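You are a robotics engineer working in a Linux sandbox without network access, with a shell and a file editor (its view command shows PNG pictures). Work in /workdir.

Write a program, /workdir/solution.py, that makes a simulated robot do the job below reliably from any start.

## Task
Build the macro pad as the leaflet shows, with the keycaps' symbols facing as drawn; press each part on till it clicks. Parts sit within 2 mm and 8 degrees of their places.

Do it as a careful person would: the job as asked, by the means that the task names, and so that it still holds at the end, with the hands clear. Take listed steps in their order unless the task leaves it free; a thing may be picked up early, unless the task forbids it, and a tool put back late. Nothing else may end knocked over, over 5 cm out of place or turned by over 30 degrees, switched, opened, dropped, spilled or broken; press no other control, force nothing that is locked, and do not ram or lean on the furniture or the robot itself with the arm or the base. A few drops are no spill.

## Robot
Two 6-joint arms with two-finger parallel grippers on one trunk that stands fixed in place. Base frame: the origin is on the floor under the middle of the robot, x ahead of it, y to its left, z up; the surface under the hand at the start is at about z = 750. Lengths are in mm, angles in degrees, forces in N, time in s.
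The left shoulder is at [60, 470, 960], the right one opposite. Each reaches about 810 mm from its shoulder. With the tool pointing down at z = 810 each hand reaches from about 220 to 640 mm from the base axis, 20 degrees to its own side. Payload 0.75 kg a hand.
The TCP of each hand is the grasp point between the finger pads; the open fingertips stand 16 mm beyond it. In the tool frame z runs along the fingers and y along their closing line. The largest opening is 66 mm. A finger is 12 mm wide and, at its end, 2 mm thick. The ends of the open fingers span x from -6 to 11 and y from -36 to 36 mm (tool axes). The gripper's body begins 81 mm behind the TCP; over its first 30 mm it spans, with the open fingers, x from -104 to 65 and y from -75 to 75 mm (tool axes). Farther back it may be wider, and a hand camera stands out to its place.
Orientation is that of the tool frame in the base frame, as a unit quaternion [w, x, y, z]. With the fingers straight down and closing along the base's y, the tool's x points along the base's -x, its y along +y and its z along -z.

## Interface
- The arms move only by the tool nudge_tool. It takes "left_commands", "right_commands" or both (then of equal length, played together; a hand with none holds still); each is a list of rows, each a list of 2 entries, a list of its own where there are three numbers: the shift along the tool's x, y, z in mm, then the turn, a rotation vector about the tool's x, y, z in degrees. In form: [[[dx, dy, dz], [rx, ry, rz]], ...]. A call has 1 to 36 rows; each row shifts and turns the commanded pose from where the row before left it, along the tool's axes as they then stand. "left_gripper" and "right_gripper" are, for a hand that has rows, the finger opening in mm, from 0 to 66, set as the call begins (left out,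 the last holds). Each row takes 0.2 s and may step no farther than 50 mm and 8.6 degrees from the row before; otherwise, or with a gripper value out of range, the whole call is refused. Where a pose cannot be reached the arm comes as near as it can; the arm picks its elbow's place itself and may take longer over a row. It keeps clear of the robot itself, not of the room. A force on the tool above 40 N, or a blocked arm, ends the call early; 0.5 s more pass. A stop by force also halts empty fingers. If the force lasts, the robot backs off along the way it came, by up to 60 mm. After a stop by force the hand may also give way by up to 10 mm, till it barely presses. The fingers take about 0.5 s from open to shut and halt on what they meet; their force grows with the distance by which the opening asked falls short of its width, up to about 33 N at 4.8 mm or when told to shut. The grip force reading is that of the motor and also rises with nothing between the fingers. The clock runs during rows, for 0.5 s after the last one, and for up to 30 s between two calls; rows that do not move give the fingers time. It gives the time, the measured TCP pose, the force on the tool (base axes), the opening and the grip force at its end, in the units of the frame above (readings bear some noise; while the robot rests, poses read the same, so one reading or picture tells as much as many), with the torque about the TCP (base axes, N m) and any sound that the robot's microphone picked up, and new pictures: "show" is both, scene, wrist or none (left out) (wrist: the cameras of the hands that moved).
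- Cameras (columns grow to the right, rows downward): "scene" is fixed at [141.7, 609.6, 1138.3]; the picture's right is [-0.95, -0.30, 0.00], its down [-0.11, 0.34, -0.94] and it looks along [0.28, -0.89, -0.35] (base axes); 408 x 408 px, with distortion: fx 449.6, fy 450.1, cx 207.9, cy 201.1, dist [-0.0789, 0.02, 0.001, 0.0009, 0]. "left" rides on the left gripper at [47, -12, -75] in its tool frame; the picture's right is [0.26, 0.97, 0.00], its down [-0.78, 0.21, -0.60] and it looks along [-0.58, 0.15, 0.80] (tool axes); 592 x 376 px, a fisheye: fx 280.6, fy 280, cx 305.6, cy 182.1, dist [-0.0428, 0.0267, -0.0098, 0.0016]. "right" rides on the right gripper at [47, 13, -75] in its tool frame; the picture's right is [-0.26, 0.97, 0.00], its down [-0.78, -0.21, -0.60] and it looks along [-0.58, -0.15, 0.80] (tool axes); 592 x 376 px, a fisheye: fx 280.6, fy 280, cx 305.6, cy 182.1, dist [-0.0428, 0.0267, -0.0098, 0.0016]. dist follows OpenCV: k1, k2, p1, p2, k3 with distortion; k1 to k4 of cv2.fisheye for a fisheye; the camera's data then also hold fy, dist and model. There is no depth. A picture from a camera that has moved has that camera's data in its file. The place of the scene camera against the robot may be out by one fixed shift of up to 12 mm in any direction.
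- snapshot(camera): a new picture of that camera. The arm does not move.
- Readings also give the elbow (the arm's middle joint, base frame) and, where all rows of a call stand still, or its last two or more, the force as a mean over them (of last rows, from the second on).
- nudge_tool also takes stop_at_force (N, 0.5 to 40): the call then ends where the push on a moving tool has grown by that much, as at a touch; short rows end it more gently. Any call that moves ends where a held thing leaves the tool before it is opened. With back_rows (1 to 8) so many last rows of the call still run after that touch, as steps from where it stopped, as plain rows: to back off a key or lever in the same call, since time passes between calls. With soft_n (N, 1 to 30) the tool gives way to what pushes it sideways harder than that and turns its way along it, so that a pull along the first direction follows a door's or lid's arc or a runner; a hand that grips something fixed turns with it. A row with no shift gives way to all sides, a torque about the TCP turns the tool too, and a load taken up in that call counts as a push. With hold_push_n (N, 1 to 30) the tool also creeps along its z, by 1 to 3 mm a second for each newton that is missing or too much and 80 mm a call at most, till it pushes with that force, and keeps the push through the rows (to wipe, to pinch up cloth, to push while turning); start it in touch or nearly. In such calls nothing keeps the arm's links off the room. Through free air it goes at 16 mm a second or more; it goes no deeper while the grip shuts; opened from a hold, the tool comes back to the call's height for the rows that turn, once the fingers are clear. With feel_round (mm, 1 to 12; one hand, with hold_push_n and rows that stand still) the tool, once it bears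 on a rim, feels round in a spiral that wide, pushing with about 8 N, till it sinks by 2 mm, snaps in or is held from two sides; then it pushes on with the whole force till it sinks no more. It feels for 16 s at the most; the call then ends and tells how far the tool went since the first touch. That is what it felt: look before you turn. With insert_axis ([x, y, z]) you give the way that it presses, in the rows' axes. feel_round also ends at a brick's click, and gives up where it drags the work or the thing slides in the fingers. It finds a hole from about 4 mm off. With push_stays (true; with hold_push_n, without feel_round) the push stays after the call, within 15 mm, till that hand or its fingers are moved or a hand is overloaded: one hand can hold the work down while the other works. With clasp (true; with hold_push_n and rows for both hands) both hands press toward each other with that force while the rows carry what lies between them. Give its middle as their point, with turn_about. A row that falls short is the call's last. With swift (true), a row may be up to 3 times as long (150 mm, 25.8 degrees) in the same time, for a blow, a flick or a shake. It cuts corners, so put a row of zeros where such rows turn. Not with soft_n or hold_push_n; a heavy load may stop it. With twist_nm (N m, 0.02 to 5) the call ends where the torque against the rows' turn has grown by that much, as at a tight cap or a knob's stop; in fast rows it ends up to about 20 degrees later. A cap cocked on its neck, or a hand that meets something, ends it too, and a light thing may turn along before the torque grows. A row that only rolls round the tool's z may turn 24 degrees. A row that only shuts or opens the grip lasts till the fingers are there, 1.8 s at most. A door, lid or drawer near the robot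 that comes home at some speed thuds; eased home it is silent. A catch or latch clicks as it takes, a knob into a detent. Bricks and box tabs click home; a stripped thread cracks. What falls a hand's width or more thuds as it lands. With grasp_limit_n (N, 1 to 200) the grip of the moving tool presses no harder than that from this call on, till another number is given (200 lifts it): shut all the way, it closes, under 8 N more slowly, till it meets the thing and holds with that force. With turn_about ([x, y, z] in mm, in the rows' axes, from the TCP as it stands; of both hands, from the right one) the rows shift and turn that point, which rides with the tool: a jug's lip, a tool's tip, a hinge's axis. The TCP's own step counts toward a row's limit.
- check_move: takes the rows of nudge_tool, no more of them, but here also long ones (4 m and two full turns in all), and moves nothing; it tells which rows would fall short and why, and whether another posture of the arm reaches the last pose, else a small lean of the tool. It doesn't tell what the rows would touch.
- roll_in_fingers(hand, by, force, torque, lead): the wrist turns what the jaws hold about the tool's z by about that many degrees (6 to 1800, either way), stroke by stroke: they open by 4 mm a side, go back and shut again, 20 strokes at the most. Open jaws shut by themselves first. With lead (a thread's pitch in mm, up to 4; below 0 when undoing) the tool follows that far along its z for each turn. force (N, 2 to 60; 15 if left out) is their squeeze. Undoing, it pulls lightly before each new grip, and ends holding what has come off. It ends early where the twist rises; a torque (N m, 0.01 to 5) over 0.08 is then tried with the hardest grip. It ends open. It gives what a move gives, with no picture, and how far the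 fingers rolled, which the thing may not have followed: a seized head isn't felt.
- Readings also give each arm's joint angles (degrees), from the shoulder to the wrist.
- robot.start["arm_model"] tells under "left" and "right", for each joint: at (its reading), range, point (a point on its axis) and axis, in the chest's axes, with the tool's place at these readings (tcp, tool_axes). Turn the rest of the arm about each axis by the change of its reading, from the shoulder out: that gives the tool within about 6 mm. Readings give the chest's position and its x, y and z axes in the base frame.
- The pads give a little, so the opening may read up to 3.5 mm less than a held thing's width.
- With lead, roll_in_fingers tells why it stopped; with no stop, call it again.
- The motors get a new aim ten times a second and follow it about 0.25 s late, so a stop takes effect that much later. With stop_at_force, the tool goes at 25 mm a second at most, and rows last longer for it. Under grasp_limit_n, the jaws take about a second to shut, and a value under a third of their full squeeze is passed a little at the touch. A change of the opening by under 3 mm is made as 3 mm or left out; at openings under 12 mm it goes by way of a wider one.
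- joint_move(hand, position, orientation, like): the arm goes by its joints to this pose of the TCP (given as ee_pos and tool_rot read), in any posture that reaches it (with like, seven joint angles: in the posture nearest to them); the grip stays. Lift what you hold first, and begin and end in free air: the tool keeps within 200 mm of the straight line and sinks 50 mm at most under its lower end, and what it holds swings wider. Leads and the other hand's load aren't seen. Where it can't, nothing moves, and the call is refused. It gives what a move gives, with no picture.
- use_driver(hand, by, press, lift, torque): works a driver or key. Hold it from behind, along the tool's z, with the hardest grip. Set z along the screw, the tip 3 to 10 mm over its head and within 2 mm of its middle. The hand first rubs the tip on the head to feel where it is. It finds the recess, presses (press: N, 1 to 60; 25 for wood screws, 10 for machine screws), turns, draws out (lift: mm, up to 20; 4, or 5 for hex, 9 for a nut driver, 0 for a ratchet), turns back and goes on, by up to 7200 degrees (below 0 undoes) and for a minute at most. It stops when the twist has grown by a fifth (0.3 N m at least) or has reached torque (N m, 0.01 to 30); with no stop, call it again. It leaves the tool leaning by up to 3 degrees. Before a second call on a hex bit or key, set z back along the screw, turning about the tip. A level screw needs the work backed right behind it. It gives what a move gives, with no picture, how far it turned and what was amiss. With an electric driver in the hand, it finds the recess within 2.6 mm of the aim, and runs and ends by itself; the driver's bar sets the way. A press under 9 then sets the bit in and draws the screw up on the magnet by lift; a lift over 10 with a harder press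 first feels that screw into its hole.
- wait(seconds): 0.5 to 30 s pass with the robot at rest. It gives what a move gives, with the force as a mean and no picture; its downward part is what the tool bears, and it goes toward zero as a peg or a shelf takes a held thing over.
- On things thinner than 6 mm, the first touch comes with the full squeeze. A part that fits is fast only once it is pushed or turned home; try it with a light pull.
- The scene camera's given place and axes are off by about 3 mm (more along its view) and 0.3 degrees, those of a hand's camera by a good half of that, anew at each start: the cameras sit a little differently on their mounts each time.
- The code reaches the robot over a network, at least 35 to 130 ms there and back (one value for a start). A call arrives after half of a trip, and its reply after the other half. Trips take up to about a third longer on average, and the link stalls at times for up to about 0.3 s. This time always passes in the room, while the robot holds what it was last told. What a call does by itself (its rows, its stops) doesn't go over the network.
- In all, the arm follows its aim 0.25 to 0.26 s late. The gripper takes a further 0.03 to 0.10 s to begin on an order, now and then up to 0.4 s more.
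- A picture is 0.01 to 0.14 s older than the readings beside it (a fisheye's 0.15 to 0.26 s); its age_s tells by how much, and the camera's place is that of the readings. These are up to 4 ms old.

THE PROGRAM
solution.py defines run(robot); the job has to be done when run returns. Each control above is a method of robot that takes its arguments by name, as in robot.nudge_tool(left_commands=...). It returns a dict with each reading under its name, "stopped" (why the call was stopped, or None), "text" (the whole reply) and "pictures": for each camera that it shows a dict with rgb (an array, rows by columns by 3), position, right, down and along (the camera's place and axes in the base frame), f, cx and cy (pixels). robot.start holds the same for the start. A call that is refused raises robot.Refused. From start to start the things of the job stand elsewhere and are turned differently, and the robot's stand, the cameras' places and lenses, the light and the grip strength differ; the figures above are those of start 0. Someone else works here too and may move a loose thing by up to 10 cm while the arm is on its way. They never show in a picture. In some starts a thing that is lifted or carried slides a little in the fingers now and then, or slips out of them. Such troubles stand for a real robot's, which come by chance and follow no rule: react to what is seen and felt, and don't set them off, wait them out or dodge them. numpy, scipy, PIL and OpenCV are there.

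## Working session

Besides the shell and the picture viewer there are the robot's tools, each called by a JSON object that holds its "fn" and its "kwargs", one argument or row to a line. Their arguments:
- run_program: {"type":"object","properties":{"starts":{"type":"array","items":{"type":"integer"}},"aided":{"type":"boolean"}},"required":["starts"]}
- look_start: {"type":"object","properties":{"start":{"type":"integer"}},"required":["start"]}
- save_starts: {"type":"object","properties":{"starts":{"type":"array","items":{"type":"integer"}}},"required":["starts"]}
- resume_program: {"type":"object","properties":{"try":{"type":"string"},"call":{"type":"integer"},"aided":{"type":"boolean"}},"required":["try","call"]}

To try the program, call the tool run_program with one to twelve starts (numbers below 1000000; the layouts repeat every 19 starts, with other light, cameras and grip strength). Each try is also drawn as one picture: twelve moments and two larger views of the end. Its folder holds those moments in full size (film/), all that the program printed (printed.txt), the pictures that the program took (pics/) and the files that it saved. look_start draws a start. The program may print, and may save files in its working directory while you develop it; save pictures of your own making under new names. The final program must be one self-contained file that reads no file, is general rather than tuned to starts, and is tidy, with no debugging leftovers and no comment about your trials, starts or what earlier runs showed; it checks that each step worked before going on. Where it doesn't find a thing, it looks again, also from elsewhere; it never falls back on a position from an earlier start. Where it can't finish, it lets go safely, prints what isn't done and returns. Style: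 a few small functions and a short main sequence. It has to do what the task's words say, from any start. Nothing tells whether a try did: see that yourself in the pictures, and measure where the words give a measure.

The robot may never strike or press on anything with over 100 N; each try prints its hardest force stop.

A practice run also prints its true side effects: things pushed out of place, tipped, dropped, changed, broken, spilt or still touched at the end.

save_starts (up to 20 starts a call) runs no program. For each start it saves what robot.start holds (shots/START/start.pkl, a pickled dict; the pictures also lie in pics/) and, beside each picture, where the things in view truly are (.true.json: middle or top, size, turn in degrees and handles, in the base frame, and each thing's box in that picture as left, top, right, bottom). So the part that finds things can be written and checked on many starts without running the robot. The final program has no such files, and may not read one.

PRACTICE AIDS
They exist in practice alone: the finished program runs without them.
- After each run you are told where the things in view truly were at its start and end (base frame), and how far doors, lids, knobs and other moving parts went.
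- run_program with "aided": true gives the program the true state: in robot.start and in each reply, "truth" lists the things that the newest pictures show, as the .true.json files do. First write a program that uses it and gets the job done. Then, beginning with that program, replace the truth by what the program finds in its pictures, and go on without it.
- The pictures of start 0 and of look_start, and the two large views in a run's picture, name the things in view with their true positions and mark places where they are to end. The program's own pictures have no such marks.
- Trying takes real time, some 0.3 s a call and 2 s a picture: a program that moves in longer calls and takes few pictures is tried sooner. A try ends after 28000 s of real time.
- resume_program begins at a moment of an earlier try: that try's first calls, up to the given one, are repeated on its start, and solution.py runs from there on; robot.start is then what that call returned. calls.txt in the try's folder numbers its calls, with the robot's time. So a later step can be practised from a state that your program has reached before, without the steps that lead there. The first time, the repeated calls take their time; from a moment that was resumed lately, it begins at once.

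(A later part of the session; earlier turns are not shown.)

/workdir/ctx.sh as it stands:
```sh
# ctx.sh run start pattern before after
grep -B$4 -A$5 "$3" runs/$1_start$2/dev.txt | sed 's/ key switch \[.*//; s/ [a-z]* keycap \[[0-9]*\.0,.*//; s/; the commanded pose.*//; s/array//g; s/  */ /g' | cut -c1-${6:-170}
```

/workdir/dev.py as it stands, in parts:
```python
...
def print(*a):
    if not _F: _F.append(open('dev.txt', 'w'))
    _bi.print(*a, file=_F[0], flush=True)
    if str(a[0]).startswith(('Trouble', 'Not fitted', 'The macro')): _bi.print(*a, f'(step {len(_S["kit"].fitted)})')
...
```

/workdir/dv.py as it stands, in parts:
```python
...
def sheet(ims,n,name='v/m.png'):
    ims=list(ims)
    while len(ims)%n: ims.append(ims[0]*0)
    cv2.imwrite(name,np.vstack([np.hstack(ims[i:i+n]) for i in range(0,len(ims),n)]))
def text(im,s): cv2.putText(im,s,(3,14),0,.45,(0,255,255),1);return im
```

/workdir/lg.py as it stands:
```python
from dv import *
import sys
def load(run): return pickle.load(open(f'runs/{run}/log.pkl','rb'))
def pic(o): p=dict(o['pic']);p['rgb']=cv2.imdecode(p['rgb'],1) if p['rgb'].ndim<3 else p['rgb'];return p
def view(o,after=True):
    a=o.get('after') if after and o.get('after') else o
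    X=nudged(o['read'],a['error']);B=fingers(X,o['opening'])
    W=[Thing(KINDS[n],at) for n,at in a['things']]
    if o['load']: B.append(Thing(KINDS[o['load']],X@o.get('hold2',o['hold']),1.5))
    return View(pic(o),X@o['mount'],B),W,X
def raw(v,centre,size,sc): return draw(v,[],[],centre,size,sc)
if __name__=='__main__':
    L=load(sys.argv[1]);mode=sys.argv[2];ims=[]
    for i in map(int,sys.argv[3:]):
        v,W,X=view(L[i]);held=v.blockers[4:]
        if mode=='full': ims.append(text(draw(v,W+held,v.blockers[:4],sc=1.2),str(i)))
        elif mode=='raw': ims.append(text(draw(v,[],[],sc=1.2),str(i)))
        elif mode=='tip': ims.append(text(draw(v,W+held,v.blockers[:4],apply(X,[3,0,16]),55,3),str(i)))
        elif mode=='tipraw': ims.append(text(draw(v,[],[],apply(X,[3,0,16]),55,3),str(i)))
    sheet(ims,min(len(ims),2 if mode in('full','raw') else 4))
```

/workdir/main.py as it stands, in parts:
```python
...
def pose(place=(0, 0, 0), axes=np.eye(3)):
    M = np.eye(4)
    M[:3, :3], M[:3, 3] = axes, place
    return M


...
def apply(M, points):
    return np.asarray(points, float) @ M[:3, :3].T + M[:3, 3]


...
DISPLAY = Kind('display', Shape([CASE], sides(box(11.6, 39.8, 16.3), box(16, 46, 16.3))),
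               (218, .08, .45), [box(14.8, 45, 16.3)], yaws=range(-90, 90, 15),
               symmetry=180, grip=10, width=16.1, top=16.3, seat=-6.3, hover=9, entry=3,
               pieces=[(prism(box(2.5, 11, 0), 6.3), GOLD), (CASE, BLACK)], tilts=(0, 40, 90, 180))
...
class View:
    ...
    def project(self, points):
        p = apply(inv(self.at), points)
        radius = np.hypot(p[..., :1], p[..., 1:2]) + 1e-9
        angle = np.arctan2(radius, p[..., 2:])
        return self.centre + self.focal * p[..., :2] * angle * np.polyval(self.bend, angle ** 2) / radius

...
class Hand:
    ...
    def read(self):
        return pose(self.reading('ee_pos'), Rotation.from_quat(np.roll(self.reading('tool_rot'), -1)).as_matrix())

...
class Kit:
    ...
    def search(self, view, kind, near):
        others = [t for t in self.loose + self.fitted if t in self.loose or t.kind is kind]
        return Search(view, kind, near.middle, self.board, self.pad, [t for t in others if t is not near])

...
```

```bash
cd /workdir; cat > t76.py <<'E'
from lg import *
import re
def screen_offset(v,at):
    shifts=np.arange(-5,5.1,.25)
    grid=np.array([[[x,y,16.3] for x in np.arange(-4,4.1,1)] for y in np.arange(-30,30.1,.25)])
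    light=np.log(cv2.remap(v.rgb.mean(2),v.project(apply(at,grid)).astype(np.float32),None,cv2.INTER_LINEAR)).mean(1)
    Y=np.arange(-30,30.1,.25)
    f=lambda y:np.interp(y,Y,light)
    a=f(shifts+21.2)-f(shifts+18.6);b=f(shifts-21.2)-f(shifts-18.6)
    k=np.argmax(a+b)
    return shifts[k],a[k],b[k]
def rect(v,at):
    grid=np.array([[[x,y,16.3] for x in np.arange(-10,10,.5)] for y in np.arange(-30,30,.5)])
    im=cv2.remap(v.rgb,v.project(apply(at,grid)).astype(np.float32),None,cv2.INTER_LINEAR)
    im=(255*(im[:,:,::-1]/255).clip(0,1)**.6).astype(np.uint8)
    for y in (-19.9,19.9): im[int((y+30)*2),[0,1,2,3,-1,-2,-3,-4]]=(0,255,0)
    return im
if __name__=='__main__':
  ims=[]
  for run in sorted(glob.glob('runs/039*')+glob.glob('runs/04[01]*')):
    run=run[5:];L=load(run);txt=open(f'runs/{run}/dev.txt').read()
    idx=[int(m) for m in re.findall(r'look#(\d+) [^\n]* display ',txt)]
    if not idx: continue
    out=[];row=[]
    H=[i for i,o in enumerate(L) if o['load']=='display'][:3]
    for i in idx[:3]+H[1:3]:
        v,W,X=view(L[i]);at=v.blockers[4].at if L[i]['load'] else [t for t in W if t.kind is DISPLAY][0].at
        s,a,b=screen_offset(v,at);out.append(f'{s:+.2f} ({a:.2f} {b:.2f})');row.append(rect(v,at@pose([0,s,0])))
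    while len(row)<5: row.append(row[0]*0)
    ims.append(text(np.hstack(row+[row[0][:,:6]*0]),run[9:]))
    print(run,' | '.join(out))
  sheet(ims,6)
E
python t76.py
```

```text
039_start57 +0.00 (0.70 0.78) | -0.25 (0.78 0.89) | -0.50 (0.61 1.04) | +0.00 (0.79 0.98) | +0.25 (0.78 0.96)
039_start58 +0.00 (0.89 0.77) | +0.25 (0.86 1.06) | -0.25 (0.66 1.13) | +0.50 (0.84 1.01) | +0.50 (0.81 0.89)
039_start59 -0.25 (0.94 0.83) | +0.00 (0.82 0.99) | -0.25 (0.61 1.10) | +0.25 (0.92 1.14) | +0.00 (0.89 1.12)
039_start60 -0.25 (0.84 0.64) | +0.00 (0.83 0.79) | +0.25 (0.70 1.00) | +0.25 (0.84 1.01) | +0.25 (0.82 0.93)
039_start63 +0.00 (0.96 0.93) | +0.25 (0.96 0.93) | -0.25 (0.88 1.10) | +0.25 (0.97 1.09) | +0.00 (0.95 1.04)
039_start70 -0.25 (0.94 0.78) | +0.00 (0.82 1.00) | -0.50 (0.61 1.21) | +0.25 (0.78 1.26) | +0.00 (0.79 1.31)
039_start73 +0.25 (0.90 0.05) | -0.75 (1.03 0.07) | -0.25 (1.43 0.41) | -0.50 (1.64 0.35) | -0.50 (1.55 0.33)
039_start75 +0.00 (0.76 0.79) | +0.25 (0.80 0.88) | +0.50 (0.68 0.97) | -0.25 (0.76 0.93) | -0.50 (0.61 1.34)
040_start77 +2.50 (0.89 0.69) | +2.25 (0.75 0.68) | -1.25 (0.40 0.75) | -0.50 (0.67 1.13) | -0.50 (0.62 1.06)
040_start79 -0.25 (0.83 0.65) | +0.00 (0.79 0.70) | +0.25 (0.62 0.87) | -0.25 (0.78 0.89) | -0.25 (0.80 0.91)
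040_start80 +0.00 (0.92 0.89) | -0.25 (0.85 0.97) | -0.50 (0.20 1.04) | -0.50 (0.75 0.87) | -0.50 (0.69 0.90)
040_start83 +0.00 (1.13 0.01) | +1.75 (0.85 0.13) | +0.50 (1.51 0.35) | +2.25 (1.70 0.36) | +0.00 (1.42 0.11)
040_start85 +3.00 (0.89 0.69) | +2.75 (0.87 0.89) | +2.25 (0.58 0.70) | -0.50 (0.84 0.33) | -0.50 (0.83 0.34)
040_start86 -0.25 (0.92 0.88) | -0.50 (0.89 0.90) | -0.50 (0.65 1.07) | -0.25 (0.85 1.05) | -0.25 (0.87 1.05)
040_start88 +3.25 (0.71 -0.00) | +0.25 (1.12 0.15) | +1.00 (1.09 0.42) | +2.25 (1.21 0.29) | +0.25 (0.44 0.40)
040_start89 +0.00 (0.97 0.88) | +0.25 (0.85 0.99) | -0.50 (0.45 1.13) | -0.50 (0.80 1.16) | -0.50 (0.80 1.10)
040_start92 +2.75 (0.69 0.01) | -0.75 (0.92 0.04) | +0.00 (1.74 0.34) | +0.00 (1.50 0.29) | -0.25 (1.21 0.33)
040_start93 -0.25 (0.94 0.75) | +0.25 (0.91 0.78) | -0.50 (0.86 1.00) | +0.25 (0.91 0.88) | +0.00 (0.93 0.97)
040_start94 -0.25 (0.81 0.68) | +0.25 (0.75 0.90) | +1.75 (0.49 0.95) | -0.25 (0.82 1.20) | -0.25 (0.81 1.29)
041_start100 -0.25 (0.76 0.68) | +0.25 (0.76 0.79) | +0.00 (0.69 0.98) | +0.00 (0.78 1.02) | -0.25 (0.76 0.95)
041_start101 +3.25 (0.83 0.89) | +3.25 (0.83 0.91) | +2.50 (0.78 1.11) | +2.50 (0.86 1.02) | +3.25 (0.86 0.99)
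041_start102 +2.00 (0.67 0.06) | +2.25 (0.98 0.11) | +2.75 (1.94 0.37) | +0.00 (1.84 0.32) | +0.25 (1.62 0.31)
041_start103 -0.25 (0.88 0.80) | +0.00 (0.84 1.00) | -0.25 (0.68 1.11) | +0.00 (0.84 0.87) | +0.00 (0.85 0.92)
041_start104 -0.25 (0.76 0.62) | +0.25 (0.78 0.73) | +0.50 (0.72 0.94) | -0.25 (0.80 1.13) | -0.25 (0.77 0.97)
041_start105 -0.25 (0.82 0.07) | -0.75 (1.11 0.20) | -0.25 (1.69 0.51) | -0.50 (1.90 0.46) | -0.50 (1.90 0.46)
041_start106 +3.25 (0.93 0.67) | +1.25 (0.84 0.66) | +1.50 (0.53 0.73) | -0.25 (0.89 0.95) | -0.25 (0.86 0.97)
041_start95 +0.00 (0.88 0.86) | +0.25 (0.94 0.91) | +0.00 (0.87 1.09) | -0.25 (0.94 1.11) | +0.25 (0.93 1.14)
041_start96 +3.00 (0.85 0.62) | +2.75 (0.79 0.72) | +2.25 (0.55 0.82) | +2.50 (0.73 0.55) | +2.50 (0.68 0.59)
041_start97 +0.00 (0.85 0.83) | +0.25 (0.80 0.86) | -0.25 (0.58 1.01) | +0.00 (0.82 1.01) | +0.00 (0.79 0.93)
041_start98 +3.00 (0.89 0.81) | +0.25 (0.88 0.88) | +0.25 (0.78 1.13) | -0.50 (0.91 1.31) | -0.25 (0.90 1.35)
041_start99 -0.25 (0.91 0.84) | +0.25 (0.84 0.88) | -0.25 (0.49 1.05) | -0.25 (0.83 1.03) | -0.25 (0.80 0.97)
```

View /workdir/v/m.png

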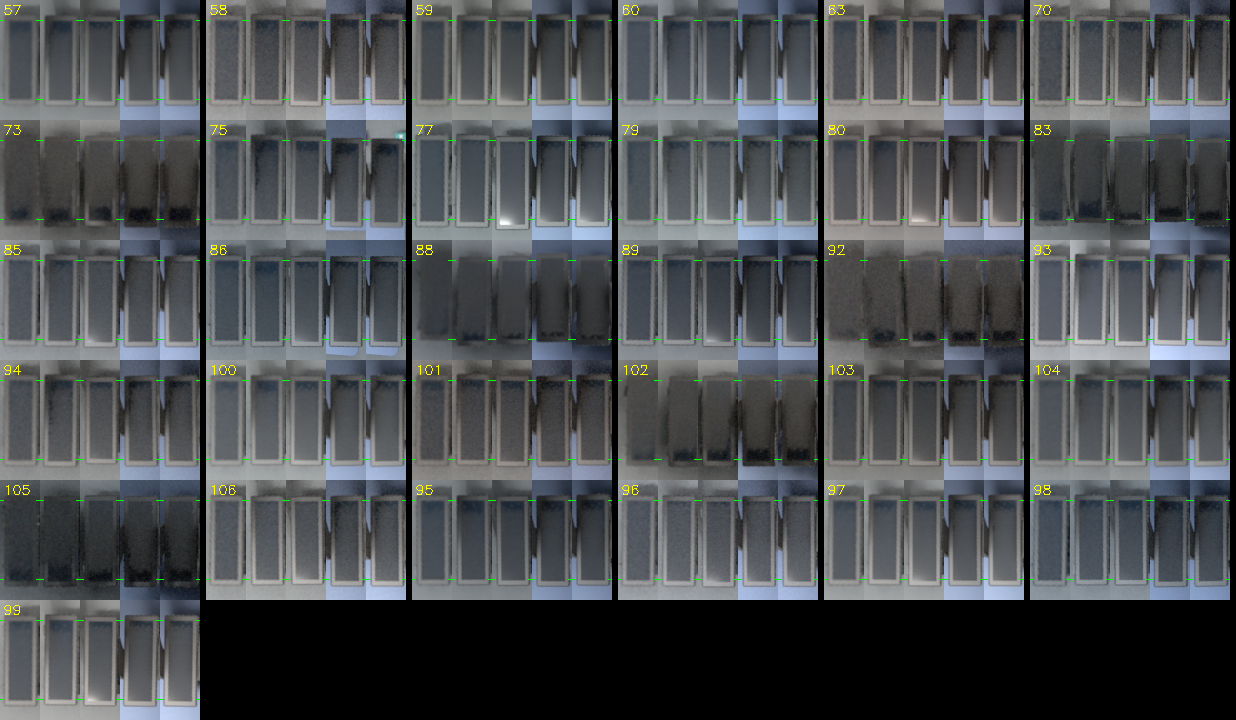

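```bash
cd /workdir; cat > t77.py <<'E'
from t76 import *
ims=[]
for run in ['039_start73','040_start83','040_start88','040_start92','041_start102','041_start105','040_start77','041_start96']:
    L=load(run);txt=open(f'runs/{run}/dev.txt').read()
    idx=[int(m) for m in re.findall(r'look#(\d+) [^\n]* display ',txt)]
    H=[i for i,o in enumerate(L) if o['load']=='display'][:3]
    for i in idx[1:3]+H[1:3]:
        v,W,X=view(L[i]);at=v.blockers[4].at if L[i]['load'] else [t for t in W if t.kind is DISPLAY][0].at
        grid=np.array([[[x,y,16.3] for y in np.arange(-30,30,1/6)] for x in np.arange(-10,10,1/6)])
        im=cv2.remap(v.rgb,v.project(apply(at,grid)).astype(np.float32),None,cv2.INTER_LINEAR)
        im=(255*(im[:,:,::-1]/140).clip(0,1)**.6).astype(np.uint8)
        for y in (-23,-19.9,19.9,23): im[:12,int((y+30)*6)]=(0,255,0)
        s=screen_offset(v,at)[0]
        for y in (-23,-19.9,19.9,23): im[-12:,int((y+s+30)*6)]=(0,0,255)
        ims.append(text(im,run[9:]+' '+L[i]['h']))
sheet(ims,4)
E
python t77.py
```

```text
(no output)
```

View /workdir/v/m.png

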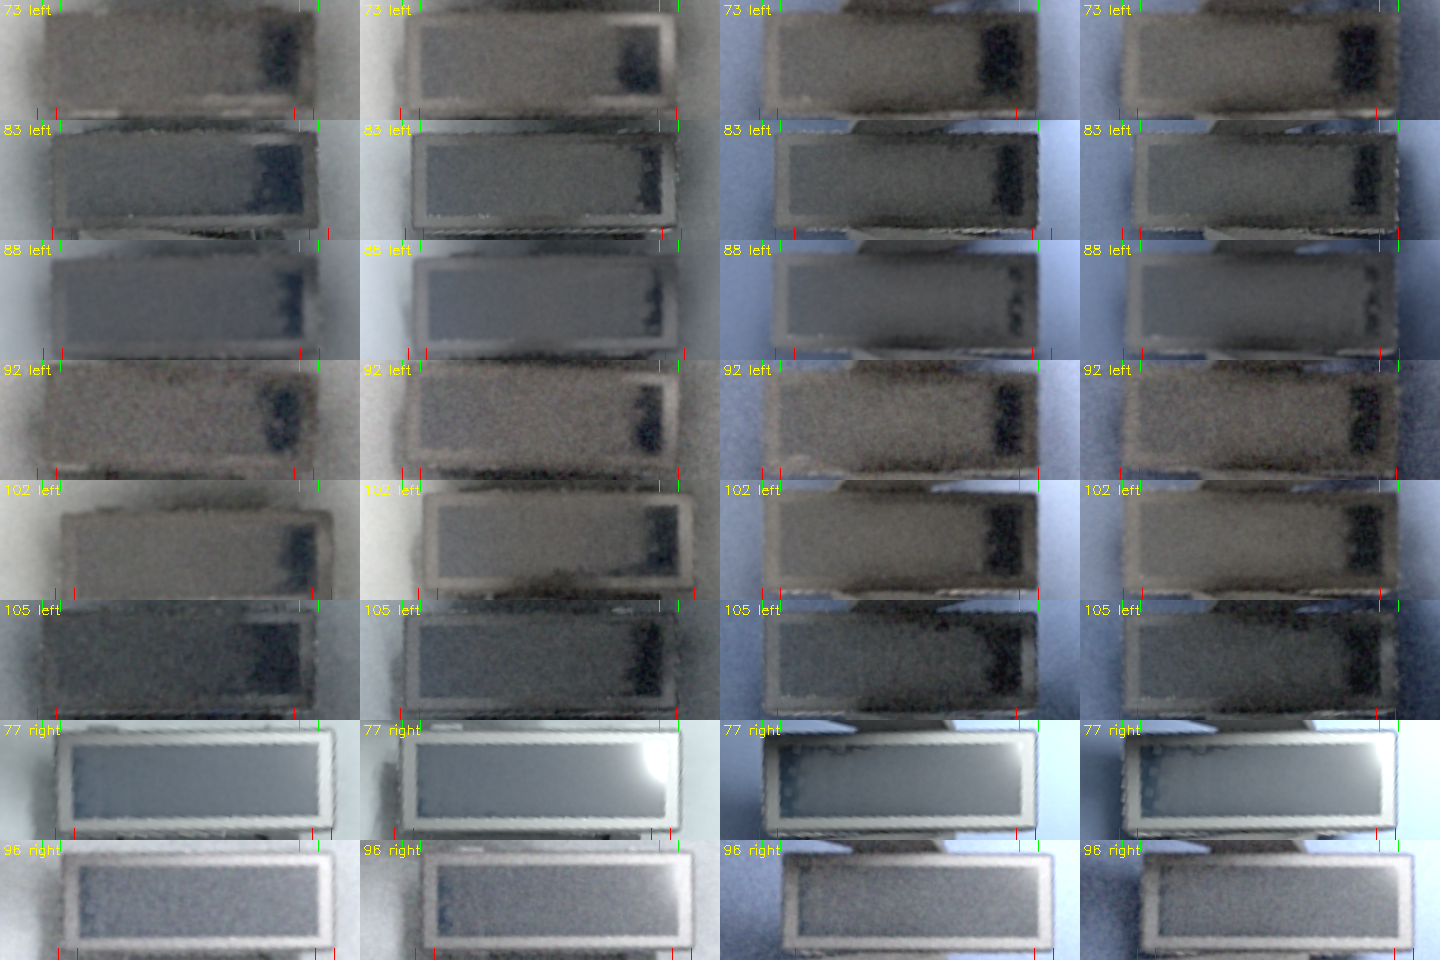

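```bash
cd /workdir; for s in 96 97 98; do echo "--- $s"; awk '/^SLIDE/{n++} n>=2' runs/041_start$s/dev.txt | grep -v "sight#" | sed 's/array//g; s/  */ /g' | cut -c1-230 | head -24; done
```

```text
--- 96
SLIDE [ 67.59 -10.83 -0. ]
 look#142 c996 t=1227 [0.9, 0.92] err [-6.6 -0.7 -5.7 3.5 -0.4 -4. ] board [451.6 -27.5 755.6] -0.6 tip [ -73. -245.1 73.6]
 settle 4 [ 1.42 0.56 -0.47] lag [-2.5 -1.6 -3.5]
 GRIP right 12.0 12.9 moved [ 0.2 -0.9 -0.2] tip [ -71.19 -245.47 3.27] 
 look#143 c1004 t=1241 [0.97, 0.98] err [-0.9 2.1 -5.9 1.1 -0.7 -4. ] board [451.6 -27.6 755.6] -0.6 tip [-76.6 249.7 63.2]
 settle 4 [ 0.11 0.09 -1.25] lag [ 6.5 -3.6 4.7]
 GRIP left 12.0 13.2 moved [1.8 1. 0.3] tip [-68.32 244.9 4.55] 
 BOTH [([383.1, -271.7, 780.7], [3.9, 1.6, 5.3], 11.8), ([385.6, 215.7, 782.3], [-6.7, 5.7, 2.1], 11.8)]
 BOTH [([382.9, -271.5, 781.2], [-1.5, -1.4, -7.5], 11.8), ([385.5, 215.9, 782.3], [7.4, -5.3, 6.8], 11.8)]
 BOTH [([446.6, -286.6, 780.8], [-11.4, -7.1, -4.6], 12.0), ([434.5, 200.3, 781.7], [-23.0, 11.1, 13.7], 11.8)]
 BOTH [([452.3, -287.7, 780.7], [-10.7, -9.6, -3.8], 12.0), ([445.7, 199.7, 781.4], [-28.5, 11.8, 19.0], 11.8)]
 BOTH [([452.4, -288.1, 780.8], [-1.4, -1.6, 0.3], 28.0), ([446.6, 198.9, 781.2], [4.9, -3.6, -0.8], 27.8)]
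Trouble: a move was stopped (stopped in row 2 (left hand): the force on the tool passed its limit at 40 N (the readings are from after the stop); the commanded pose is now the measured one)
RECOVER 1 c1019
SURVEY [('pad', 529, -44, -1), ('board', 517, -41, 0)] floor 755.7 [([ 0.1, -1.2, 1.4, 2.4, 1.2, -4.1]), ([ 0.3, -0. , -2.1, 1.1, -0.8, -4.1])] MISSING []
The macro pad is built.
cpu 57
--- 97
SLIDE [ 40.21 -45.49 -0. ]
 look#202 c1365 t=1743 [0.91, 0.91] err [-4.7 1.7 -3.3 2.1 -1.5 2. ] board [428.2 -44.4 757.2] 0.1 tip [ -79.7 -244.3 63.5]
 settle 7 [1.67 0.88 0.59] lag [4.9 3.4 5.2]
 GRIP right 11.9 13.0 moved [0.7 0.9 0.7] tip [ -70.99 -243.97 3.11] 
 look#203 c1376 t=1759 [0.96, 0.96] err [-2.8 2.2 -4.2 -0.8 -0.9 -0.9] board [428.2 -44.4 757.2] 0.1 tip [-79.3 250.9 63.7]
 settle 4 [ 0.6 -0.54 -0.53] lag [ 4.3 -3.2 4. ]
 GRIP left 11.9 12.4 moved [ 1.1 1. -0.5] tip [-69.59 245.58 3.03] 
 BOTH [([361.5, -290.2, 779.9], [-2.0, -2.2, 2.5], 11.9), ([359.8, 198.6, 780.8], [-6.8, 7.5, 4.3], 11.9)]
 BOTH [([361.5, -290.3, 779.8], [3.5, 2.9, 12.1], 11.9), ([359.9, 198.6, 780.7], [5.7, -5.3, 5.3], 11.9)]
 BOTH [([361.8, -290.3, 779.6], [2.1, 0.1, -0.1], 27.8), ([361.0, 198.2, 779.9], [-2.1, 1.7, 0.9], 28.1)]
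Trouble: a move was stopped (stopped in row 8 (left hand): the force on the tool passed its limit at 40 N (the readings are from after the stop); the commanded pose is now the measured one)
RECOVER 1 c1388
SURVEY [('pad', 444, -49, 1), ('board', 430, -43, 0)] floor 756.6 [([-0. , -0.5, 0.8, 1. , -2.4, 0.7]), ([ 0.3, -1.7, -0.6, 1. , 0.1, -0.6])] MISSING []
SLIDE [ 38.49 -46.63 0. ]
 look#211 c1406 t=1821 [0.83, 0.82] err [ 6.1 2.6 -3.1 2.4 0.3 1.7] board [430. -43.3 756.6] -0.0 tip [ -68.9 -244.9 70.7]
 settle 4 [ 0.09 -0.49 -1.47] lag [-3.2 -1. -3.5]
 GRIP right 11.9 13.3 moved [ 0.4 -0.9 -0.7] tip [ -69.77 -244.48 3.77] 
 look#212 c1414 t=1835 [0.98, 0.98] err [-0.9 3.4 -4.4 -1. -0.9 -1. ] board [430. -43.3 756.6] -0.0 tip [-69.4 250.1 63.5]
 settle 7 [-0.15 0.11 -1.3 ] lag [-2.2 2.7 -4.6]
 GRIP left 11.9 13.7 moved [-0.4 1.6 -0.9] tip [-70.25 245.53 3.4 ] 
 BOTH [([352.3, -290.3, 779.7], [-2.2, -3.1, 4.6], 11.9), ([359.2, 199.1, 780.7], [0.2, 0.8, 5.6], 11.9)]
 BOTH [([352.1, -291.2, 780.9], [-3.2, -3.2, -0.3], 11.9), ([357.2, 198.1, 781.9], [-2.6, 0.6, -7.3], 11.9)]
 BOTH [([385.6, -329.7, 780.4], [-11.2, -0.1, 1.7], 11.9), ([394.4, 158.8, 781.5], [-11.9, 9.7, -3.5], 11.9)]
 BOTH [([390.4, -335.8, 780.1], [-10.5, -0.8, 2.1], 11.9), ([398.7, 152.4, 781.5], [-10.6, 10.1, -2.8], 11.9)]
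--- 98
SLIDE [ 20.3 -12.19 0. ]
 look#153 c1083 t=1315 [0.96, 0.96] err [ 0.8 -7.1 0. 1.7 1.1 3.8] board [ 398.9 -128.7 759.7] 0.4 tip [ -67.8 -247. 74.4]
 settle 3 [ 0.15 -0.13 -1.4 ] lag [-0. 0.4 -0.2]
 GRIP right 12.2 12.8 moved [-0.5 -1.9 -1.5] tip [ -70.8 -245.87 2.89] 
 look#154 c1090 t=1328 [0.97, 0.96] err [-1. 7.5 -5.6 3.9 -1.4 -4.4] board [ 398.9 -128.7 759.7] 0.4 tip [-81.4 247.6 60.8]
 settle 11 [-0.74 0.85 -0.15] lag [ 2.7 -1.7 5.8]
 GRIP left 11.9 13.5 moved [-0.2 2.4 0.1] tip [-69.54 245.69 3.24] 
 BOTH [([327.7, -367.7, 778.9], [2.7, -0.2, 7.3], 11.9), ([327.5, 108.8, 784.9], [2.8, -2.7, 6.0], 11.9)]
 BOTH [([327.7, -367.7, 778.9], [3.1, 1.0, 5.2], 11.9), ([327.4, 109.0, 785.1], [6.5, -7.8, 6.8], 11.9)]
 BOTH [([328.8, -368.1, 778.5], [1.4, 1.3, 0.8], 28.1), ([328.8, 107.1, 783.9], [0.2, -1.3, 0.1], 27.7)]
Trouble: a move was stopped (stopped in row 5 (left hand): the force on the tool passed its limit at 40 N (the readings are from after the stop); the commanded pose is now the measured one)
RECOVER 1 c1110
SURVEY [('pad', 414, -132, -1), ('board', 401, -128, 0)] floor 760.9 [([-0.4, -2.3, 2.5, 0.3, -0.5, 3.4]), ([ 0.1, 1.1, -2.6, 3.4, 0.3, -5.6])] MISSING []
SLIDE [ 18.1 -12.44 -0. ]
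 look#162 c1128 t=1396 [0.93, 0.94] err [ 3.8 -4.3 0.1 0.2 1.4 3.1] board [ 401. -128.4 760.9] -0.4 tip [ -66.4 -244.5 73.9]
 settle 6 [ 0.77 -0.22 -0.28] lag [-2.3 -1.2 -2.4]
 GRIP right 11.9 13.3 moved [ 0.5 -1.1 -0.3] tip [ -70.19 -244.9 2.98] 
 look#163 c1138 t=1412 [0.99, 0.99] err [ 2.9 6.1 -1.4 5.3 -0.7 -5.1] board [ 401. -128.4 760.9] -0.4 tip [-63.7 250.6 66.9]
 settle 4 [-0.04 -0.25 -1.15] lag [-3.1 1.2 -4.8]
 GRIP left 12.2 12.9 moved [-0.9 -0.6 -0.7] tip [-70.94 243.62 3.45] 
 BOTH [([323.7, -368.5, 780.0], [-2.2, 0.2, 3.8], 11.9), ([327.4, 109.8, 782.0], [-1.2, 1.5, 2.8], 11.9)]
 BOTH [([322.6, -368.4, 780.7], [-2.2, 0.9, -7.9], 11.9), ([325.3, 109.9, 783.0], [-1.1, 1.0, -0.8], 11.9)]
 BOTH [([338.9, -379.8, 781.2], [-5.6, -1.0, -3.5], 11.9), ([336.9, 98.9, 782.9], [-13.6, 11.5, 2.6], 11.9)]
 BOTH [([342.6, -383.1, 781.0], [-6.6, -1.6, -2.4], 11.9), ([341.9, 96.0, 782.8], [-14.0, 12.1, 3.0], 11.9)]
```

```bash
cd /workdir; ./ctx.sh 041 95 "passed its limit at 40 N (the readings are from after the stop); the commanded pose is now the measured one)" 16 12 200
```

```text
 GRIP right 17.0 14.9 moved [-4. 1.7 0.1] tip [-3.83 2.54 3.51] 
 look#129 c921 t=1085 [0.86, 0.9] err [-0.8 2.5 0.8 1.2 0.3 -1.7] pad [393.5 -89.8 772.4] 0.2 tip 
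 hold 0.7 [-3.2 0.4 49.8 -0.1 2.1 -0.6] tip [-0.4 0.9 3.8] open 17.0 tool [-0.7 0.1 -0.2] 
 look#130 c923 t=1088 [0.86, 0.89] err [-0.6 2.3 0.8 1.2 0.2 -1.7] pad [393.5 -89.8 772.4] 0.3 tip 
 hold 0.71 [ 0.9 0.8 25. 0.4 1.3 -0.7] tip [-0.4 0.8 3.8] open 17.0 tool [-0.3 -0.7 -0.4] 
 settle 11 [-0.38 0.14 0.11] lag [ 0.2 0.8 -1.5]
 look#131 c935 t=1098 [0.9, 0.93] err [-0.4 2.1 0.3 1.3 0.3 -1.7] pad [393.5 -89.8 772.4] 0.3 tip 
 hold 0.58 [-0. -1.3 6.6 0.1 1.1 -0.8] tip [-0.5 0.9 3.7] open 17.0 tool [-0.6 -0.5 -0.5] 
 SQUEEZE 16.6 30.8
 TEXT the right tool went since the first touch: [-0.4, 0.0, -1.8]
 TEXT heard: snap
 TEXT stopped in row 3 (right hand): it sank and bears again, or is held from two sides
 PUSH c937 purple keycap feel [ 0.2 1.3 -5.5 2.4 0.8 -0.9] [-2.4, -1.1, 2.2] 16.5 dt 9.0 clicked True
===== 14 blue keycap [ 325.3 -203.2 760.4] tilt 0 yaw 0 c940 FIT right tilt 30 stretch 311 roll -64 at [ 325. -209. 773.] open 28 cost 32 crowd 0
 look#132 c942 t=1116 [0.93, 0.98] err [ 0.1 1.6 1.1 0.4 0.2 -1.5] blue keycap [ 325.3 -202.9 754.6] -0.9 tip [-0.2 2.9 75.9]
 look#133 c944 t=1119 [0.86, 0.85] err [ 0.6 0. 1.2 0.3 0.1 -1.7] blue keycap [ 325.2 -202.9 754.6] -0.7 tip [ 3.5 3.2 24. ]
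Trouble: a move was stopped (stopped in row 1 (right hand): the force on the tool passed its limit at 40 N (the readings are from after the stop)
RECOVER 1 c963
 sight#135 c968 right [] board True seen 2 missing before 5 [ 1.4 -3.7 0.4 1.6 0.2 -2.1]
 sight#136 c970 right [0.81] board True seen 1 missing before 3 [-1.5 -0.5 -1.3 1.7 -0.1 -2.3]
 sight#137 c972 right [0.96] board True seen 3 missing before 3 [ 0.5 -0.5 -0.1 1.2 -0.1 -1.3]
 sight#138 c975 left [] board True seen 1 missing before 3 [ 0.5 1.5 -0.5 -1.3 2.6 3.5]
 sight#139 c977 left [0.89] board True seen 2 missing before 2 [ 1.5 -1.9 1.2 -0.2 2.6 3.7]
 sight#140 c979 left [0.9] board True seen 3 missing before 1 [ 0.6 0.3 -0.1 -0.9 2.5 3.8]
HUNT blue keycap
 orient#141 c982 [0.98] err [ 0.2 -0.3 -0.8 1.9 -0. -1.4] roll -75 84.7
 INSPECT#141 c982 t=1175 [0.98] [ 326. -202. 761.] score 0.84 blue keycap [ 326.2 -202.3 760.5] tilt 2 yaw 0 | 
SURVEY [('pad', 394, -90, 1), ('board', 374, -89, 0), ('large k', 310, 115, 0), ('teal ke', 446, -251, 0), ('small k', 309, 60, 1), ('display', 296, -69, 0), ('blue ke', 326, -202, 0)] floor 754.8 [([
===== 14 blue keycap [ 326.2 -202.3 760.5] tilt 2 yaw 0 c982 FIT right tilt 31 stretch 316 roll -66 at [ 327. -208. 773.] open 28 cost 34 crowd 0
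```

```bash
cd /workdir; cat > t78.py <<'E'
import glob,re,numpy as np
np.set_printoptions(suppress=True,precision=1,linewidth=200)
for f in sorted(glob.glob('runs/039*/dev.txt')+glob.glob('runs/04*/dev.txt')):
    T=open(f).read().split('\n');rows=[]
    for i,l in enumerate(T):
        if l.startswith('SLIDE'):
            by=np.array(l[7:-1].split(),float);B=[];end=''
            for m in T[i+1:i+30]:
                if m.strip().startswith('BOTH'): B.append(eval(m.strip()[5:]))
                if m.startswith(('SLID','Trouble')): end=m[:22];break
            if len(B)<3: print(f[5:-8],by,end);continue
            p=np.array([[h[0] for h in b] for b in B]);F=np.array([[h[1] for h in b] for b in B])
            print(f[5:-8],by[:2].round(),'pre Fz',F[1,:,2],'lag',np.linalg.norm((by-(p[2]-p[0]))[:,:2],axis=1),'dz',(p[2]-p[0])[:,2],'Fz',F[2,:,2],'|F|',np.linalg.norm(F[2],axis=1).round(),end if end[0]=='T' else '')
E
python t78.py
```

```text
039_start58 [-70.  10.] pre Fz [6.7 2.8] lag [11.2 13. ] dz [0.1 0.5] Fz [ 0.7 -1.5] |F| [15. 21.] 
039_start58 [ 68. -12.] pre Fz [-4.1 -5. ] lag [4.3 7.4] dz [1.9 1.9] Fz [-2.5 -0.1] |F| [12. 15.] 
039_start59 [-45.  45.] pre Fz [-0.9  5.1] lag [15.1 11.2] dz [0.1 0.1] Fz [ 2.1 -0.6] |F| [10. 20.] 
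039_start59 [ 41. -46.] pre Fz [-1.5 -7.6] lag [9.3 6.6] dz [0.9 1.3] Fz [ 0. -2.] |F| [10. 16.] 
039_start70 [-70.  60.] pre Fz [1.5 3.4] lag [18.4 13.3] dz [-0.2  0. ] Fz [ 3.  -0.1] |F| [11. 21.] 
039_start70 [ 67. -60.] pre Fz [-4.7 -7. ] lag [7.6 4.3] dz [1.6 1.5] Fz [-0.7 -0.1] |F| [10. 20.] 
039_start73 [-10.  -5.] pre Fz [5.6 0.8] lag [10.8 10.9] dz [0.  0.1] Fz [0.  1.4] |F| [18. 12.] 
040_start77 [-70.  10.] pre Fz [3.7 3.2] lag [11.3 13.1] dz [0.1 0.2] Fz [ 0.6 -0.2] |F| [14. 20.] 
040_start77 [ 68. -11.] pre Fz [-2.6 -7.8] lag [10.1  4.5] dz [1.2 1.4] Fz [ 3.  -3.1] |F| [15. 16.] 
040_start79 [-25.  10.] pre Fz [9.9 2.8] lag [10.5 12.9] dz [0.2 0.7] Fz [ 0.2 -1.8] |F| [12. 21.] 
040_start79 [ 21.6 -10.6   0. ] Trouble: a rail of the
040_start79 [ 21.1 -11.2  -0. ] Trouble: a rail of the
040_start79 [ 20.7 -11.6   0. ] Trouble: a rail of the
040_start80 [-45.  45.] pre Fz [-0.8  5.8] lag [13.2 12.4] dz [-0.1  0. ] Fz [-0.1 -0.2] |F| [11. 21.] 
040_start80 [ 41. -47.] pre Fz [-5.4  5.3] lag [ 6.4 12.1] dz [1.1 0.1] Fz [-4.6 13.1] |F| [ 9. 26.] Trouble: a move was st
040_start86 [-70.  10.] pre Fz [2.8 4.3] lag [11.4 12.8] dz [0.2 0.1] Fz [-0.5  0.5] |F| [17. 20.] 
040_start86 [ 68. -11.] pre Fz [-8. -3.] lag [4.5 6.9] dz [1.3 1.9] Fz [-2.1  0.8] |F| [11. 16.] 
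040_start89 [-70.  60.] pre Fz [-0.9  4.6] lag [17.1 12.6] dz [-0.1  0. ] Fz [0.3 1.1] |F| [12. 21.] 
040_start89 [ 68. -65.] pre Fz [14.  -8.7] lag [22.1 16.4] dz [-0.5  0.3] Fz [15.   1.7] |F| [22. 25.] 
040_start91 [-30. -25.] pre Fz [5.7 1.3] lag [14.4 19.5] dz [-0.3  0.3] Fz [0.1 3.7] |F| [20. 14.] 
040_start91 [26. 25.] pre Fz [-2.1 -4.5] lag [5.1 3. ] dz [0.2 0. ] Fz [-0.5 -4.7] |F| [12. 10.] 
040_start92 [-10.  -5.] pre Fz [5.1 3.5] lag [10.8 11. ] dz [0.1 0.1] Fz [-2.5 -0.8] |F| [17. 12.] 
041_start100 [-20.   5.] pre Fz [7.  3.6] lag [11.  13.1] dz [0.2 0.4] Fz [-0.7  0.1] |F| [14. 17.] 
041_start105 [-70.  20.] pre Fz [4. 6.] lag [12.3 13.1] dz [0.2 0.6] Fz [-0.5 -0.3] |F| [14. 22.] 
041_start105 [ 65. -20.] pre Fz [-2.7 -4.7] lag [4.8 7.8] dz [1.6 2. ] Fz [-3.1  2.1] |F| [12. 21.] 
041_start96 [-70.  10.] pre Fz [1.2 7.3] lag [10.7 13. ] dz [0.3 0.2] Fz [-0.2  0.1] |F| [15. 19.] 
041_start96 [ 68. -11.] pre Fz [-7.5  6.8] lag [ 5.8 19.2] dz [ 0.1 -0.6] Fz [-4.6 13.7] |F| [14. 29.] Trouble: a move was st
041_start97 [-45.  45.] pre Fz [-0.9  5.7] lag [14.1  9.8] dz [0.2 0.3] Fz [0.1 0.9] |F| [12. 18.] 
041_start97 [ 40. -45.] pre Fz [12.1  5.3] lag [60.4 59.6] dz [-0.3 -0.9] Fz [-0.1  0.9] |F| [2. 3.] Trouble: a move was st
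041_start97 [ 38. -47.] pre Fz [-0.3 -7.3] lag [8.9 7.1] dz [0.7 0.8] Fz [ 1.7 -3.5] |F| [11. 16.] 
041_start98 [-25.  10.] pre Fz [5.4 3.4] lag [12.3 12.3] dz [0.  0.5] Fz [0.2 0. ] |F| [14. 21.] 
041_start98 [ 20. -12.] pre Fz [5.2 6.8] lag [22.5 21.7] dz [-0.4 -1. ] Fz [0.8 0.1] |F| [2. 1.] Trouble: a move was st
041_start98 [ 18. -12.] pre Fz [-7.9 -0.8] lag [3.1 8.7] dz [1.2 0.9] Fz [-3.5  2.6] |F| [ 7. 18.] 
041_start99 [-45.  45.] pre Fz [-0.6  6.1] lag [13.  11.8] dz [0.3 0. ] Fz [1. 0.] |F| [12. 21.] 
041_start99 [ 41. -47.] pre Fz [-5.   3.4] lag [ 7.6 13.4] dz [-0.1  0. ] Fz [-3.6 14.8] |F| [ 9. 29.] 
```

```bash
cd /workdir; for s in 97 105 99; do echo "--- $s"; ./ctx.sh 041 $s "something is in the way" 9 2 190; done
```

```text
--- 97
 settle 21 [ 0.02 -1.3 -0.93] lag [-0.3 -3. -2.1]
 look#70 c381 t=527 [0.58, 0.5] err [-0.6 2.5 1. 2.5 -1. 1.6] switch [415.3 -15.3 775.5] -176.1 tip [-4.9 8.1 8. ]
 settle 3 [-0.35 -1.37 0.63] lag [-0.7 -3.4 -0.8]
 look#71 c385 t=530 [0.58, 0.5] err [-0.6 2.4 1.1 2.4 -1. 1.6] switch [415.3 -15.3 775.5] -176.1 tip [-4.4 6.3 6.4]
 GRIP right 13.3 13.3 moved [ 0.9 -0.4 -0.8] tip [-0.2 -6.03 6.49] 
SET DOWN c386
 put right tilt -40 stretch 342 roll -148 at [ 354. -104. 778.] switch [ 358.3 -100.6 766.5] tilt 32 yaw 130
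 orient#72 c391 [0.87] err [-7.5 1.7 1.8 0.7 -0.3 2.2] roll -86 62.7
 hold 0.53 [-47.7 -84. 10.3 -41. -2.8 129.5] tip [ 1.4 -6.1 7.4] open 13.3 tool 
Trouble: something is in the way of the hand
RECOVER 2 c397
 SQUEEZE 13.3 14.4
--- 105
 hold 0.85 [-0.8 -1.2 13.2 2. 0.4 -2.4] tip [ 0.2 -0.6 4.8] open 18.7 tool [0.6 0.1 0.1] 
 SQUEEZE 18.5 27.9
 TEXT the right tool went since the first touch: [-2.0, -1.4, -2.2]
 TEXT heard: snap
 TEXT stopped in row 3 (right hand): it sank and bears again, or is held from two sides
 PUSH c1168 small knob feel [-1.1 -0.9 -2.4 3.9 -1.6 -4. ] [0.9, -0.8, 2.2] 18.5 dt 12.2 clicked True
===== 18 large knob [389.5 186.1 766.8] tilt 0 yaw -0 c1172 FIT left tilt 32 stretch 342 roll 78 at [387. 192. 777.] open 40 cost 44 crowd 0
 look#147 c1174 t=1372 [0.81, 0.94] err [-3.5 1. -1.1 0.7 3. 8. ] large knob [389.3 186.2 759. ] -0.3 tip [-1.4 -3.5 75.8]
 look#148 c1176 t=1375 [0.84, 0.92] err [-4. 3.7 -1.3 0.2 2.7 7.9] large knob [389.3 186.1 759. ] -0.5 tip [ 4.2 -2.2 24.3]
Trouble: something is in the way of the hand
RECOVER 1 c1178
 sight#150 c1184 right [] board True seen 0 missing before 1 [-4. 6.3 -1.3 -1.4 1.2 2.2]
--
 sight#154 c1193 left [0.82] board True seen 1 missing before 0 [ 1.7 -2.3 3.3 0.8 3.4 7.8]
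 sight#155 c1195 left [0.87] board True seen 0 missing before 0 [0.1 0.3 1.1 0.1 3.6 8. ]
HUNT large knob
 orient#156 c1197 [0.0] err [ 0.8 -2. 2.5 0.8 3.4 8. ] roll 73 77.1
 INSPECT#156 c1197 t=1422 [0.0] [392. 185. 767.] score 0.88 large knob [391.8 182.4 767.2] tilt 6 yaw -120 | 
SURVEY [('pad', 470, -23, 1), ('board', 455, -18, 1), ('large k', 392, 182, -120)] floor 758.7 [([ 0. , 0.8, -1.6, -0.9, 1.4, 2.5]), ([ 0.8, -2. , 2.5, 0.8, 3.4, 8. ])] MISSING []
===== 18 large knob [391.8 182.4 767.2] tilt 6 yaw -120 c1197 FIT left tilt 36 stretch 354 roll 57 at [391. 190. 777.] open 40 cost 65 crowd 0
 look#157 c1199 t=1425 [0.63, 0.9] err [-2. -0.8 0.2 0.6 3.3 8. ] large knob [392.7 181.7 759.4] 1.7 tip [ 1.6 -1.9 70.2]
 look#158 c1201 t=1428 [0.78, 0.8] err [-1.9 0.5 0.1 0.2 3. 8. ] large knob [392.7 181.8 759.4] 2.1 tip [ 5.2 -2.8 23.5]
Trouble: something is in the way of the hand
RECOVER 2 c1203
 sight#160 c1209 right [] board True seen 0 missing before 1 [-2.4 3.3 -1.7 -1.4 1. 2.6]
--- 99
 orient#160 c738 [0.2] err [-0.5 -2.8 1.8 -0.1 2.6 -1.7] roll -118 109.4
 hold 0.93 [-57.2 -65.8 13.4 -20.4 65.8 27.2] tip [ 3.2 0.2 14. ] open 14.8 tool 
 settle 5 [ 0.38 1.12 -0.14] lag [-1.3 -4.6 -5.4]
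 orient#162 c749 [0.79] err [ 1.4 0.1 3.5 1.2 2.4 -1.4] roll -95 99.5
 INSPECT#162 c749 t=1127 [0.79] [ 357. -113. 767.] score 0.75 switch [ 374.2 -115.6 766.7] tilt 116 yaw 110 | 
===== 7 switch [ 374.2 -115.6 766.7] tilt 116 yaw 110 c749 TURN right tilt -42 stretch 408 roll 120 at [ 376. -122. 779.] open 21 cost 113 crowd 1.2
 orient#163 c752 [0.44] err [-0.5 -2.8 1.8 -0.1 2.6 -1.7] roll 117 -114.8
 look#164 c754 t=1145 [0.23, 0.56] err [-0.5 -2.8 10.7 -0.1 2.6 -1.7] switch [ 367. -113.9 770.7] 111.0 tip [ 8.1 6.5 43.6]
 look#165 c756 t=1147 [0.35, 0.44] err [-0.5 -2.8 10.7 -0.1 2.6 -1.7] switch [ 367. -113.9 770.7] 111.0 tip [ 2.4 2.2 17.1]
Trouble: something is in the way of the hand
RECOVER 2 c758
 sight#167 c764 right [] board True seen 8 missing before 12 [ 0.9 -8.6 3.8 1.3 2.7 -1.8]
```

```bash
cd /workdir; awk '/===== 18/{f=1} f' runs/041_start105/dev.txt | grep -v "sight#" | cut -c1-200 | sed -n 14,40p; grep -n "settle" runs/041_start105/dev.txt | tail -12; sed -n 1172,1182p runs/041_start105/calls.txt | cut -c1-250; grep -h "settle" runs/04[01]*/dev.txt | python -c "
import sys,re,numpy as np
L=np.array([re.search(r'lag \[(.*)\]',l).group(1).split() for l in sys.stdin],float)
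lat=np.hypot(L[:,0],L[:,1]);print(len(L),np.percentile(lat,[50,90,99,99.9]),np.percentile(-L[:,2],[50,90,99,99.9]),((lat>8)&(-L[:,2]>4)).sum())"
```

```text
RECOVER 2 c1203
HUNT large knob
  orient#166 c1222 [0.0] err [ 0.6 -2.3  2.3  0.8  3.2  7.9] roll 73 77.6
  INSPECT#166 c1222 t=1475 [0.0] [392. 185. 767.] score 0.85 large knob [392.8 182.3 767.8] tilt 2 yaw -0 | 
SURVEY [('pad', 471, -23, 1), ('board', 456, -18, 0), ('large k', 393, 183, 0)] floor 758.8 [array([ 0.1,  1. , -1.4, -0.8,  1.2,  2.4]), array([ 0.6, -2.3,  2.3,  0.8,  3.2,  7.9])] MISSING []
===== 18 large knob [392.8 182.3 767.8] tilt 2 yaw -0 c1222 FIT left tilt 30 stretch 395 roll 73 at [394. 188. 779.] open 40 cost 75 crowd 0
  orient#167 c1224 [0.88] err [ 0.6 -1.9 -1.8  0.6  3.2  7.8] roll 69 72.7
  look#168 c1226 t=1481 [0.92, 0.92] err [ 0.2 -1.8 -1.7  0.8  2.9  7.8] large knob [392.8 182.6 760. ] -28.0 tip [ 5.2 -4.6 42.2]
  look#169 c1228 t=1483 [0.79, 0.88] err [ 0.  -1.9 -1.7  0.8  2.4  7.8] large knob [392.8 182.8 760. ] -28.6 tip [ 7.2 -5.6 25.2]
     settle 15 [ 0.2  -0.11  0.35] lag [-4.   2.5 -4. ]
  look#170 c1244 t=1497 [0.66, 0.91] err [-0.1 -1.2 -1.6  1.3  2.6  7.8] large knob [392.1 182.7 760. ] -29.3 tip [ 0.3 -0.1  3.9]
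  GRIP left 29.0 13.9 moved [-0.5  0.  -0.1] tip [-0.32 -0.05  3.78] 
  look#171 c1248 t=1505 [0.79, 0.8] err [-1.6 -1.6  1.1 -1.7  3.   7.5] pad [470.7 -23.2 776.6] 1.5 tip 
     hold 0.86 [ 5.7  0.3 55.8 -2.1 -0.1 -1. ] tip [-0.2 -0.1  3.4] open 29.0 tool [-0.8 -1.  -0.2] 
  look#172 c1250 t=1509 [0.77, 0.76] err [-1.1 -1.1  1.5 -2.2  3.   7.6] pad [470.7 -23.2 776.6] 1.5 tip 
     hold 0.84 [ 7.6  2.9 32.5 -1.1 -0.6  0. ] tip [-0.3 -0.   3.2] open 29.0 tool [ 0.5 -0.8  0.5] 
     settle 5 [ 0.49 -0.34  0.03] lag [-7.8  1.1 -7.4]
  look#173 c1256 t=1516 [0.79, 0.8] err [-1.2 -0.8  1.8 -2.5  3.   7.5] pad [470.7 -23.2 776.6] 1.5 tip 
     hold 0.84 [-1.1  1.6 14.2 -1.7 -1.6  0.2] tip [-0.5 -0.   3. ] open 29.0 tool [ 0.1 -1.2  0.4] 
  SQUEEZE 28.6 27.0
   TEXT the left tool went since the first touch: [-0.2, -0.5, -2.1]
   TEXT heard: snap
   TEXT stopped in row 3 (left hand): it sank and bears again, or is held from two sides; the commanded pose is now the measured one
  PUSH c1258 large knob feel [ 0.3 -0.9  2.4 -3.1 -2.5  0.1] [-4.0, 6.6, 1.8] 28.6 dt 10.0 clicked True
SLIDE [ 64.79 -20.39   0.  ]
  look#174 c1264 t=1542 [0.81, 0.82] err [-1.3 -5.8 -1.7  0.9  0.1  1.7] board [455.9 -17.9 758.8] 0.5 tip [ -73.5 -246.2   77.7]
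     settle 5 [-0.63  0.62 -1.48] lag [-0.3 -7.3 -6.4]
374:     settle 20 [ 0.19 -0.06  0.55] lag [ 2.2  1.9 -0.2]
376:     settle 5 [-0.32 -0.83  0.63] lag [ 0.8 -0.5  1.6]
383:     settle 10 [0.14 0.18 0.94] lag [ 2.8  1.7 -1.7]
394:     settle 22 [0.87 0.81 1.81] lag [ 3.3 -1.6  3. ]
396:     settle 22 [0.33 0.96 1.11] lag [0.4 0.1 0.1]
403:     settle 4 [ 0.25  0.43 -0.71] lag [ 0.4 -3.8 -6.5]
406:     settle 2 [ 0.46 -0.19 -0.83] lag [ 0.9 -3.8 -6.8]
409:     settle 9 [-0.06  0.53  1.18] lag [ 1.9 -0.5 -1.1]
451:     settle 15 [ 0.2  -0.11  0.35] lag [-4.   2.5 -4. ]
458:     settle 5 [ 0.49 -0.34  0.03] lag [-7.8  1.1 -7.4]
468:     settle 5 [-0.63  0.62 -1.48] lag [-0.3 -7.3 -6.4]
471:     settle 7 [-1.72  0.5  -1.45] lag [-3.1  4.7 -6. ]
1172 1337.5 s nudge_tool
1173 1338.3 s nudge_tool
1174 1339.1 s nudge_tool
1175 1340.1 s nudge_tool
1176 1341.0 s nudge_tool
1177 1341.8 s nudge_tool
1178 1342.6 s nudge_tool
1179 1343.4 s nudge_tool
1180 1344.2 s nudge_tool
1181 1345.0 s nudge_tool
1182 1345.8 s nudge_tool
1464 [ 2.5980755   5.1024499   8.39171185 11.15257441] [ 2.9     6.5     8.737  10.8537] 10
```

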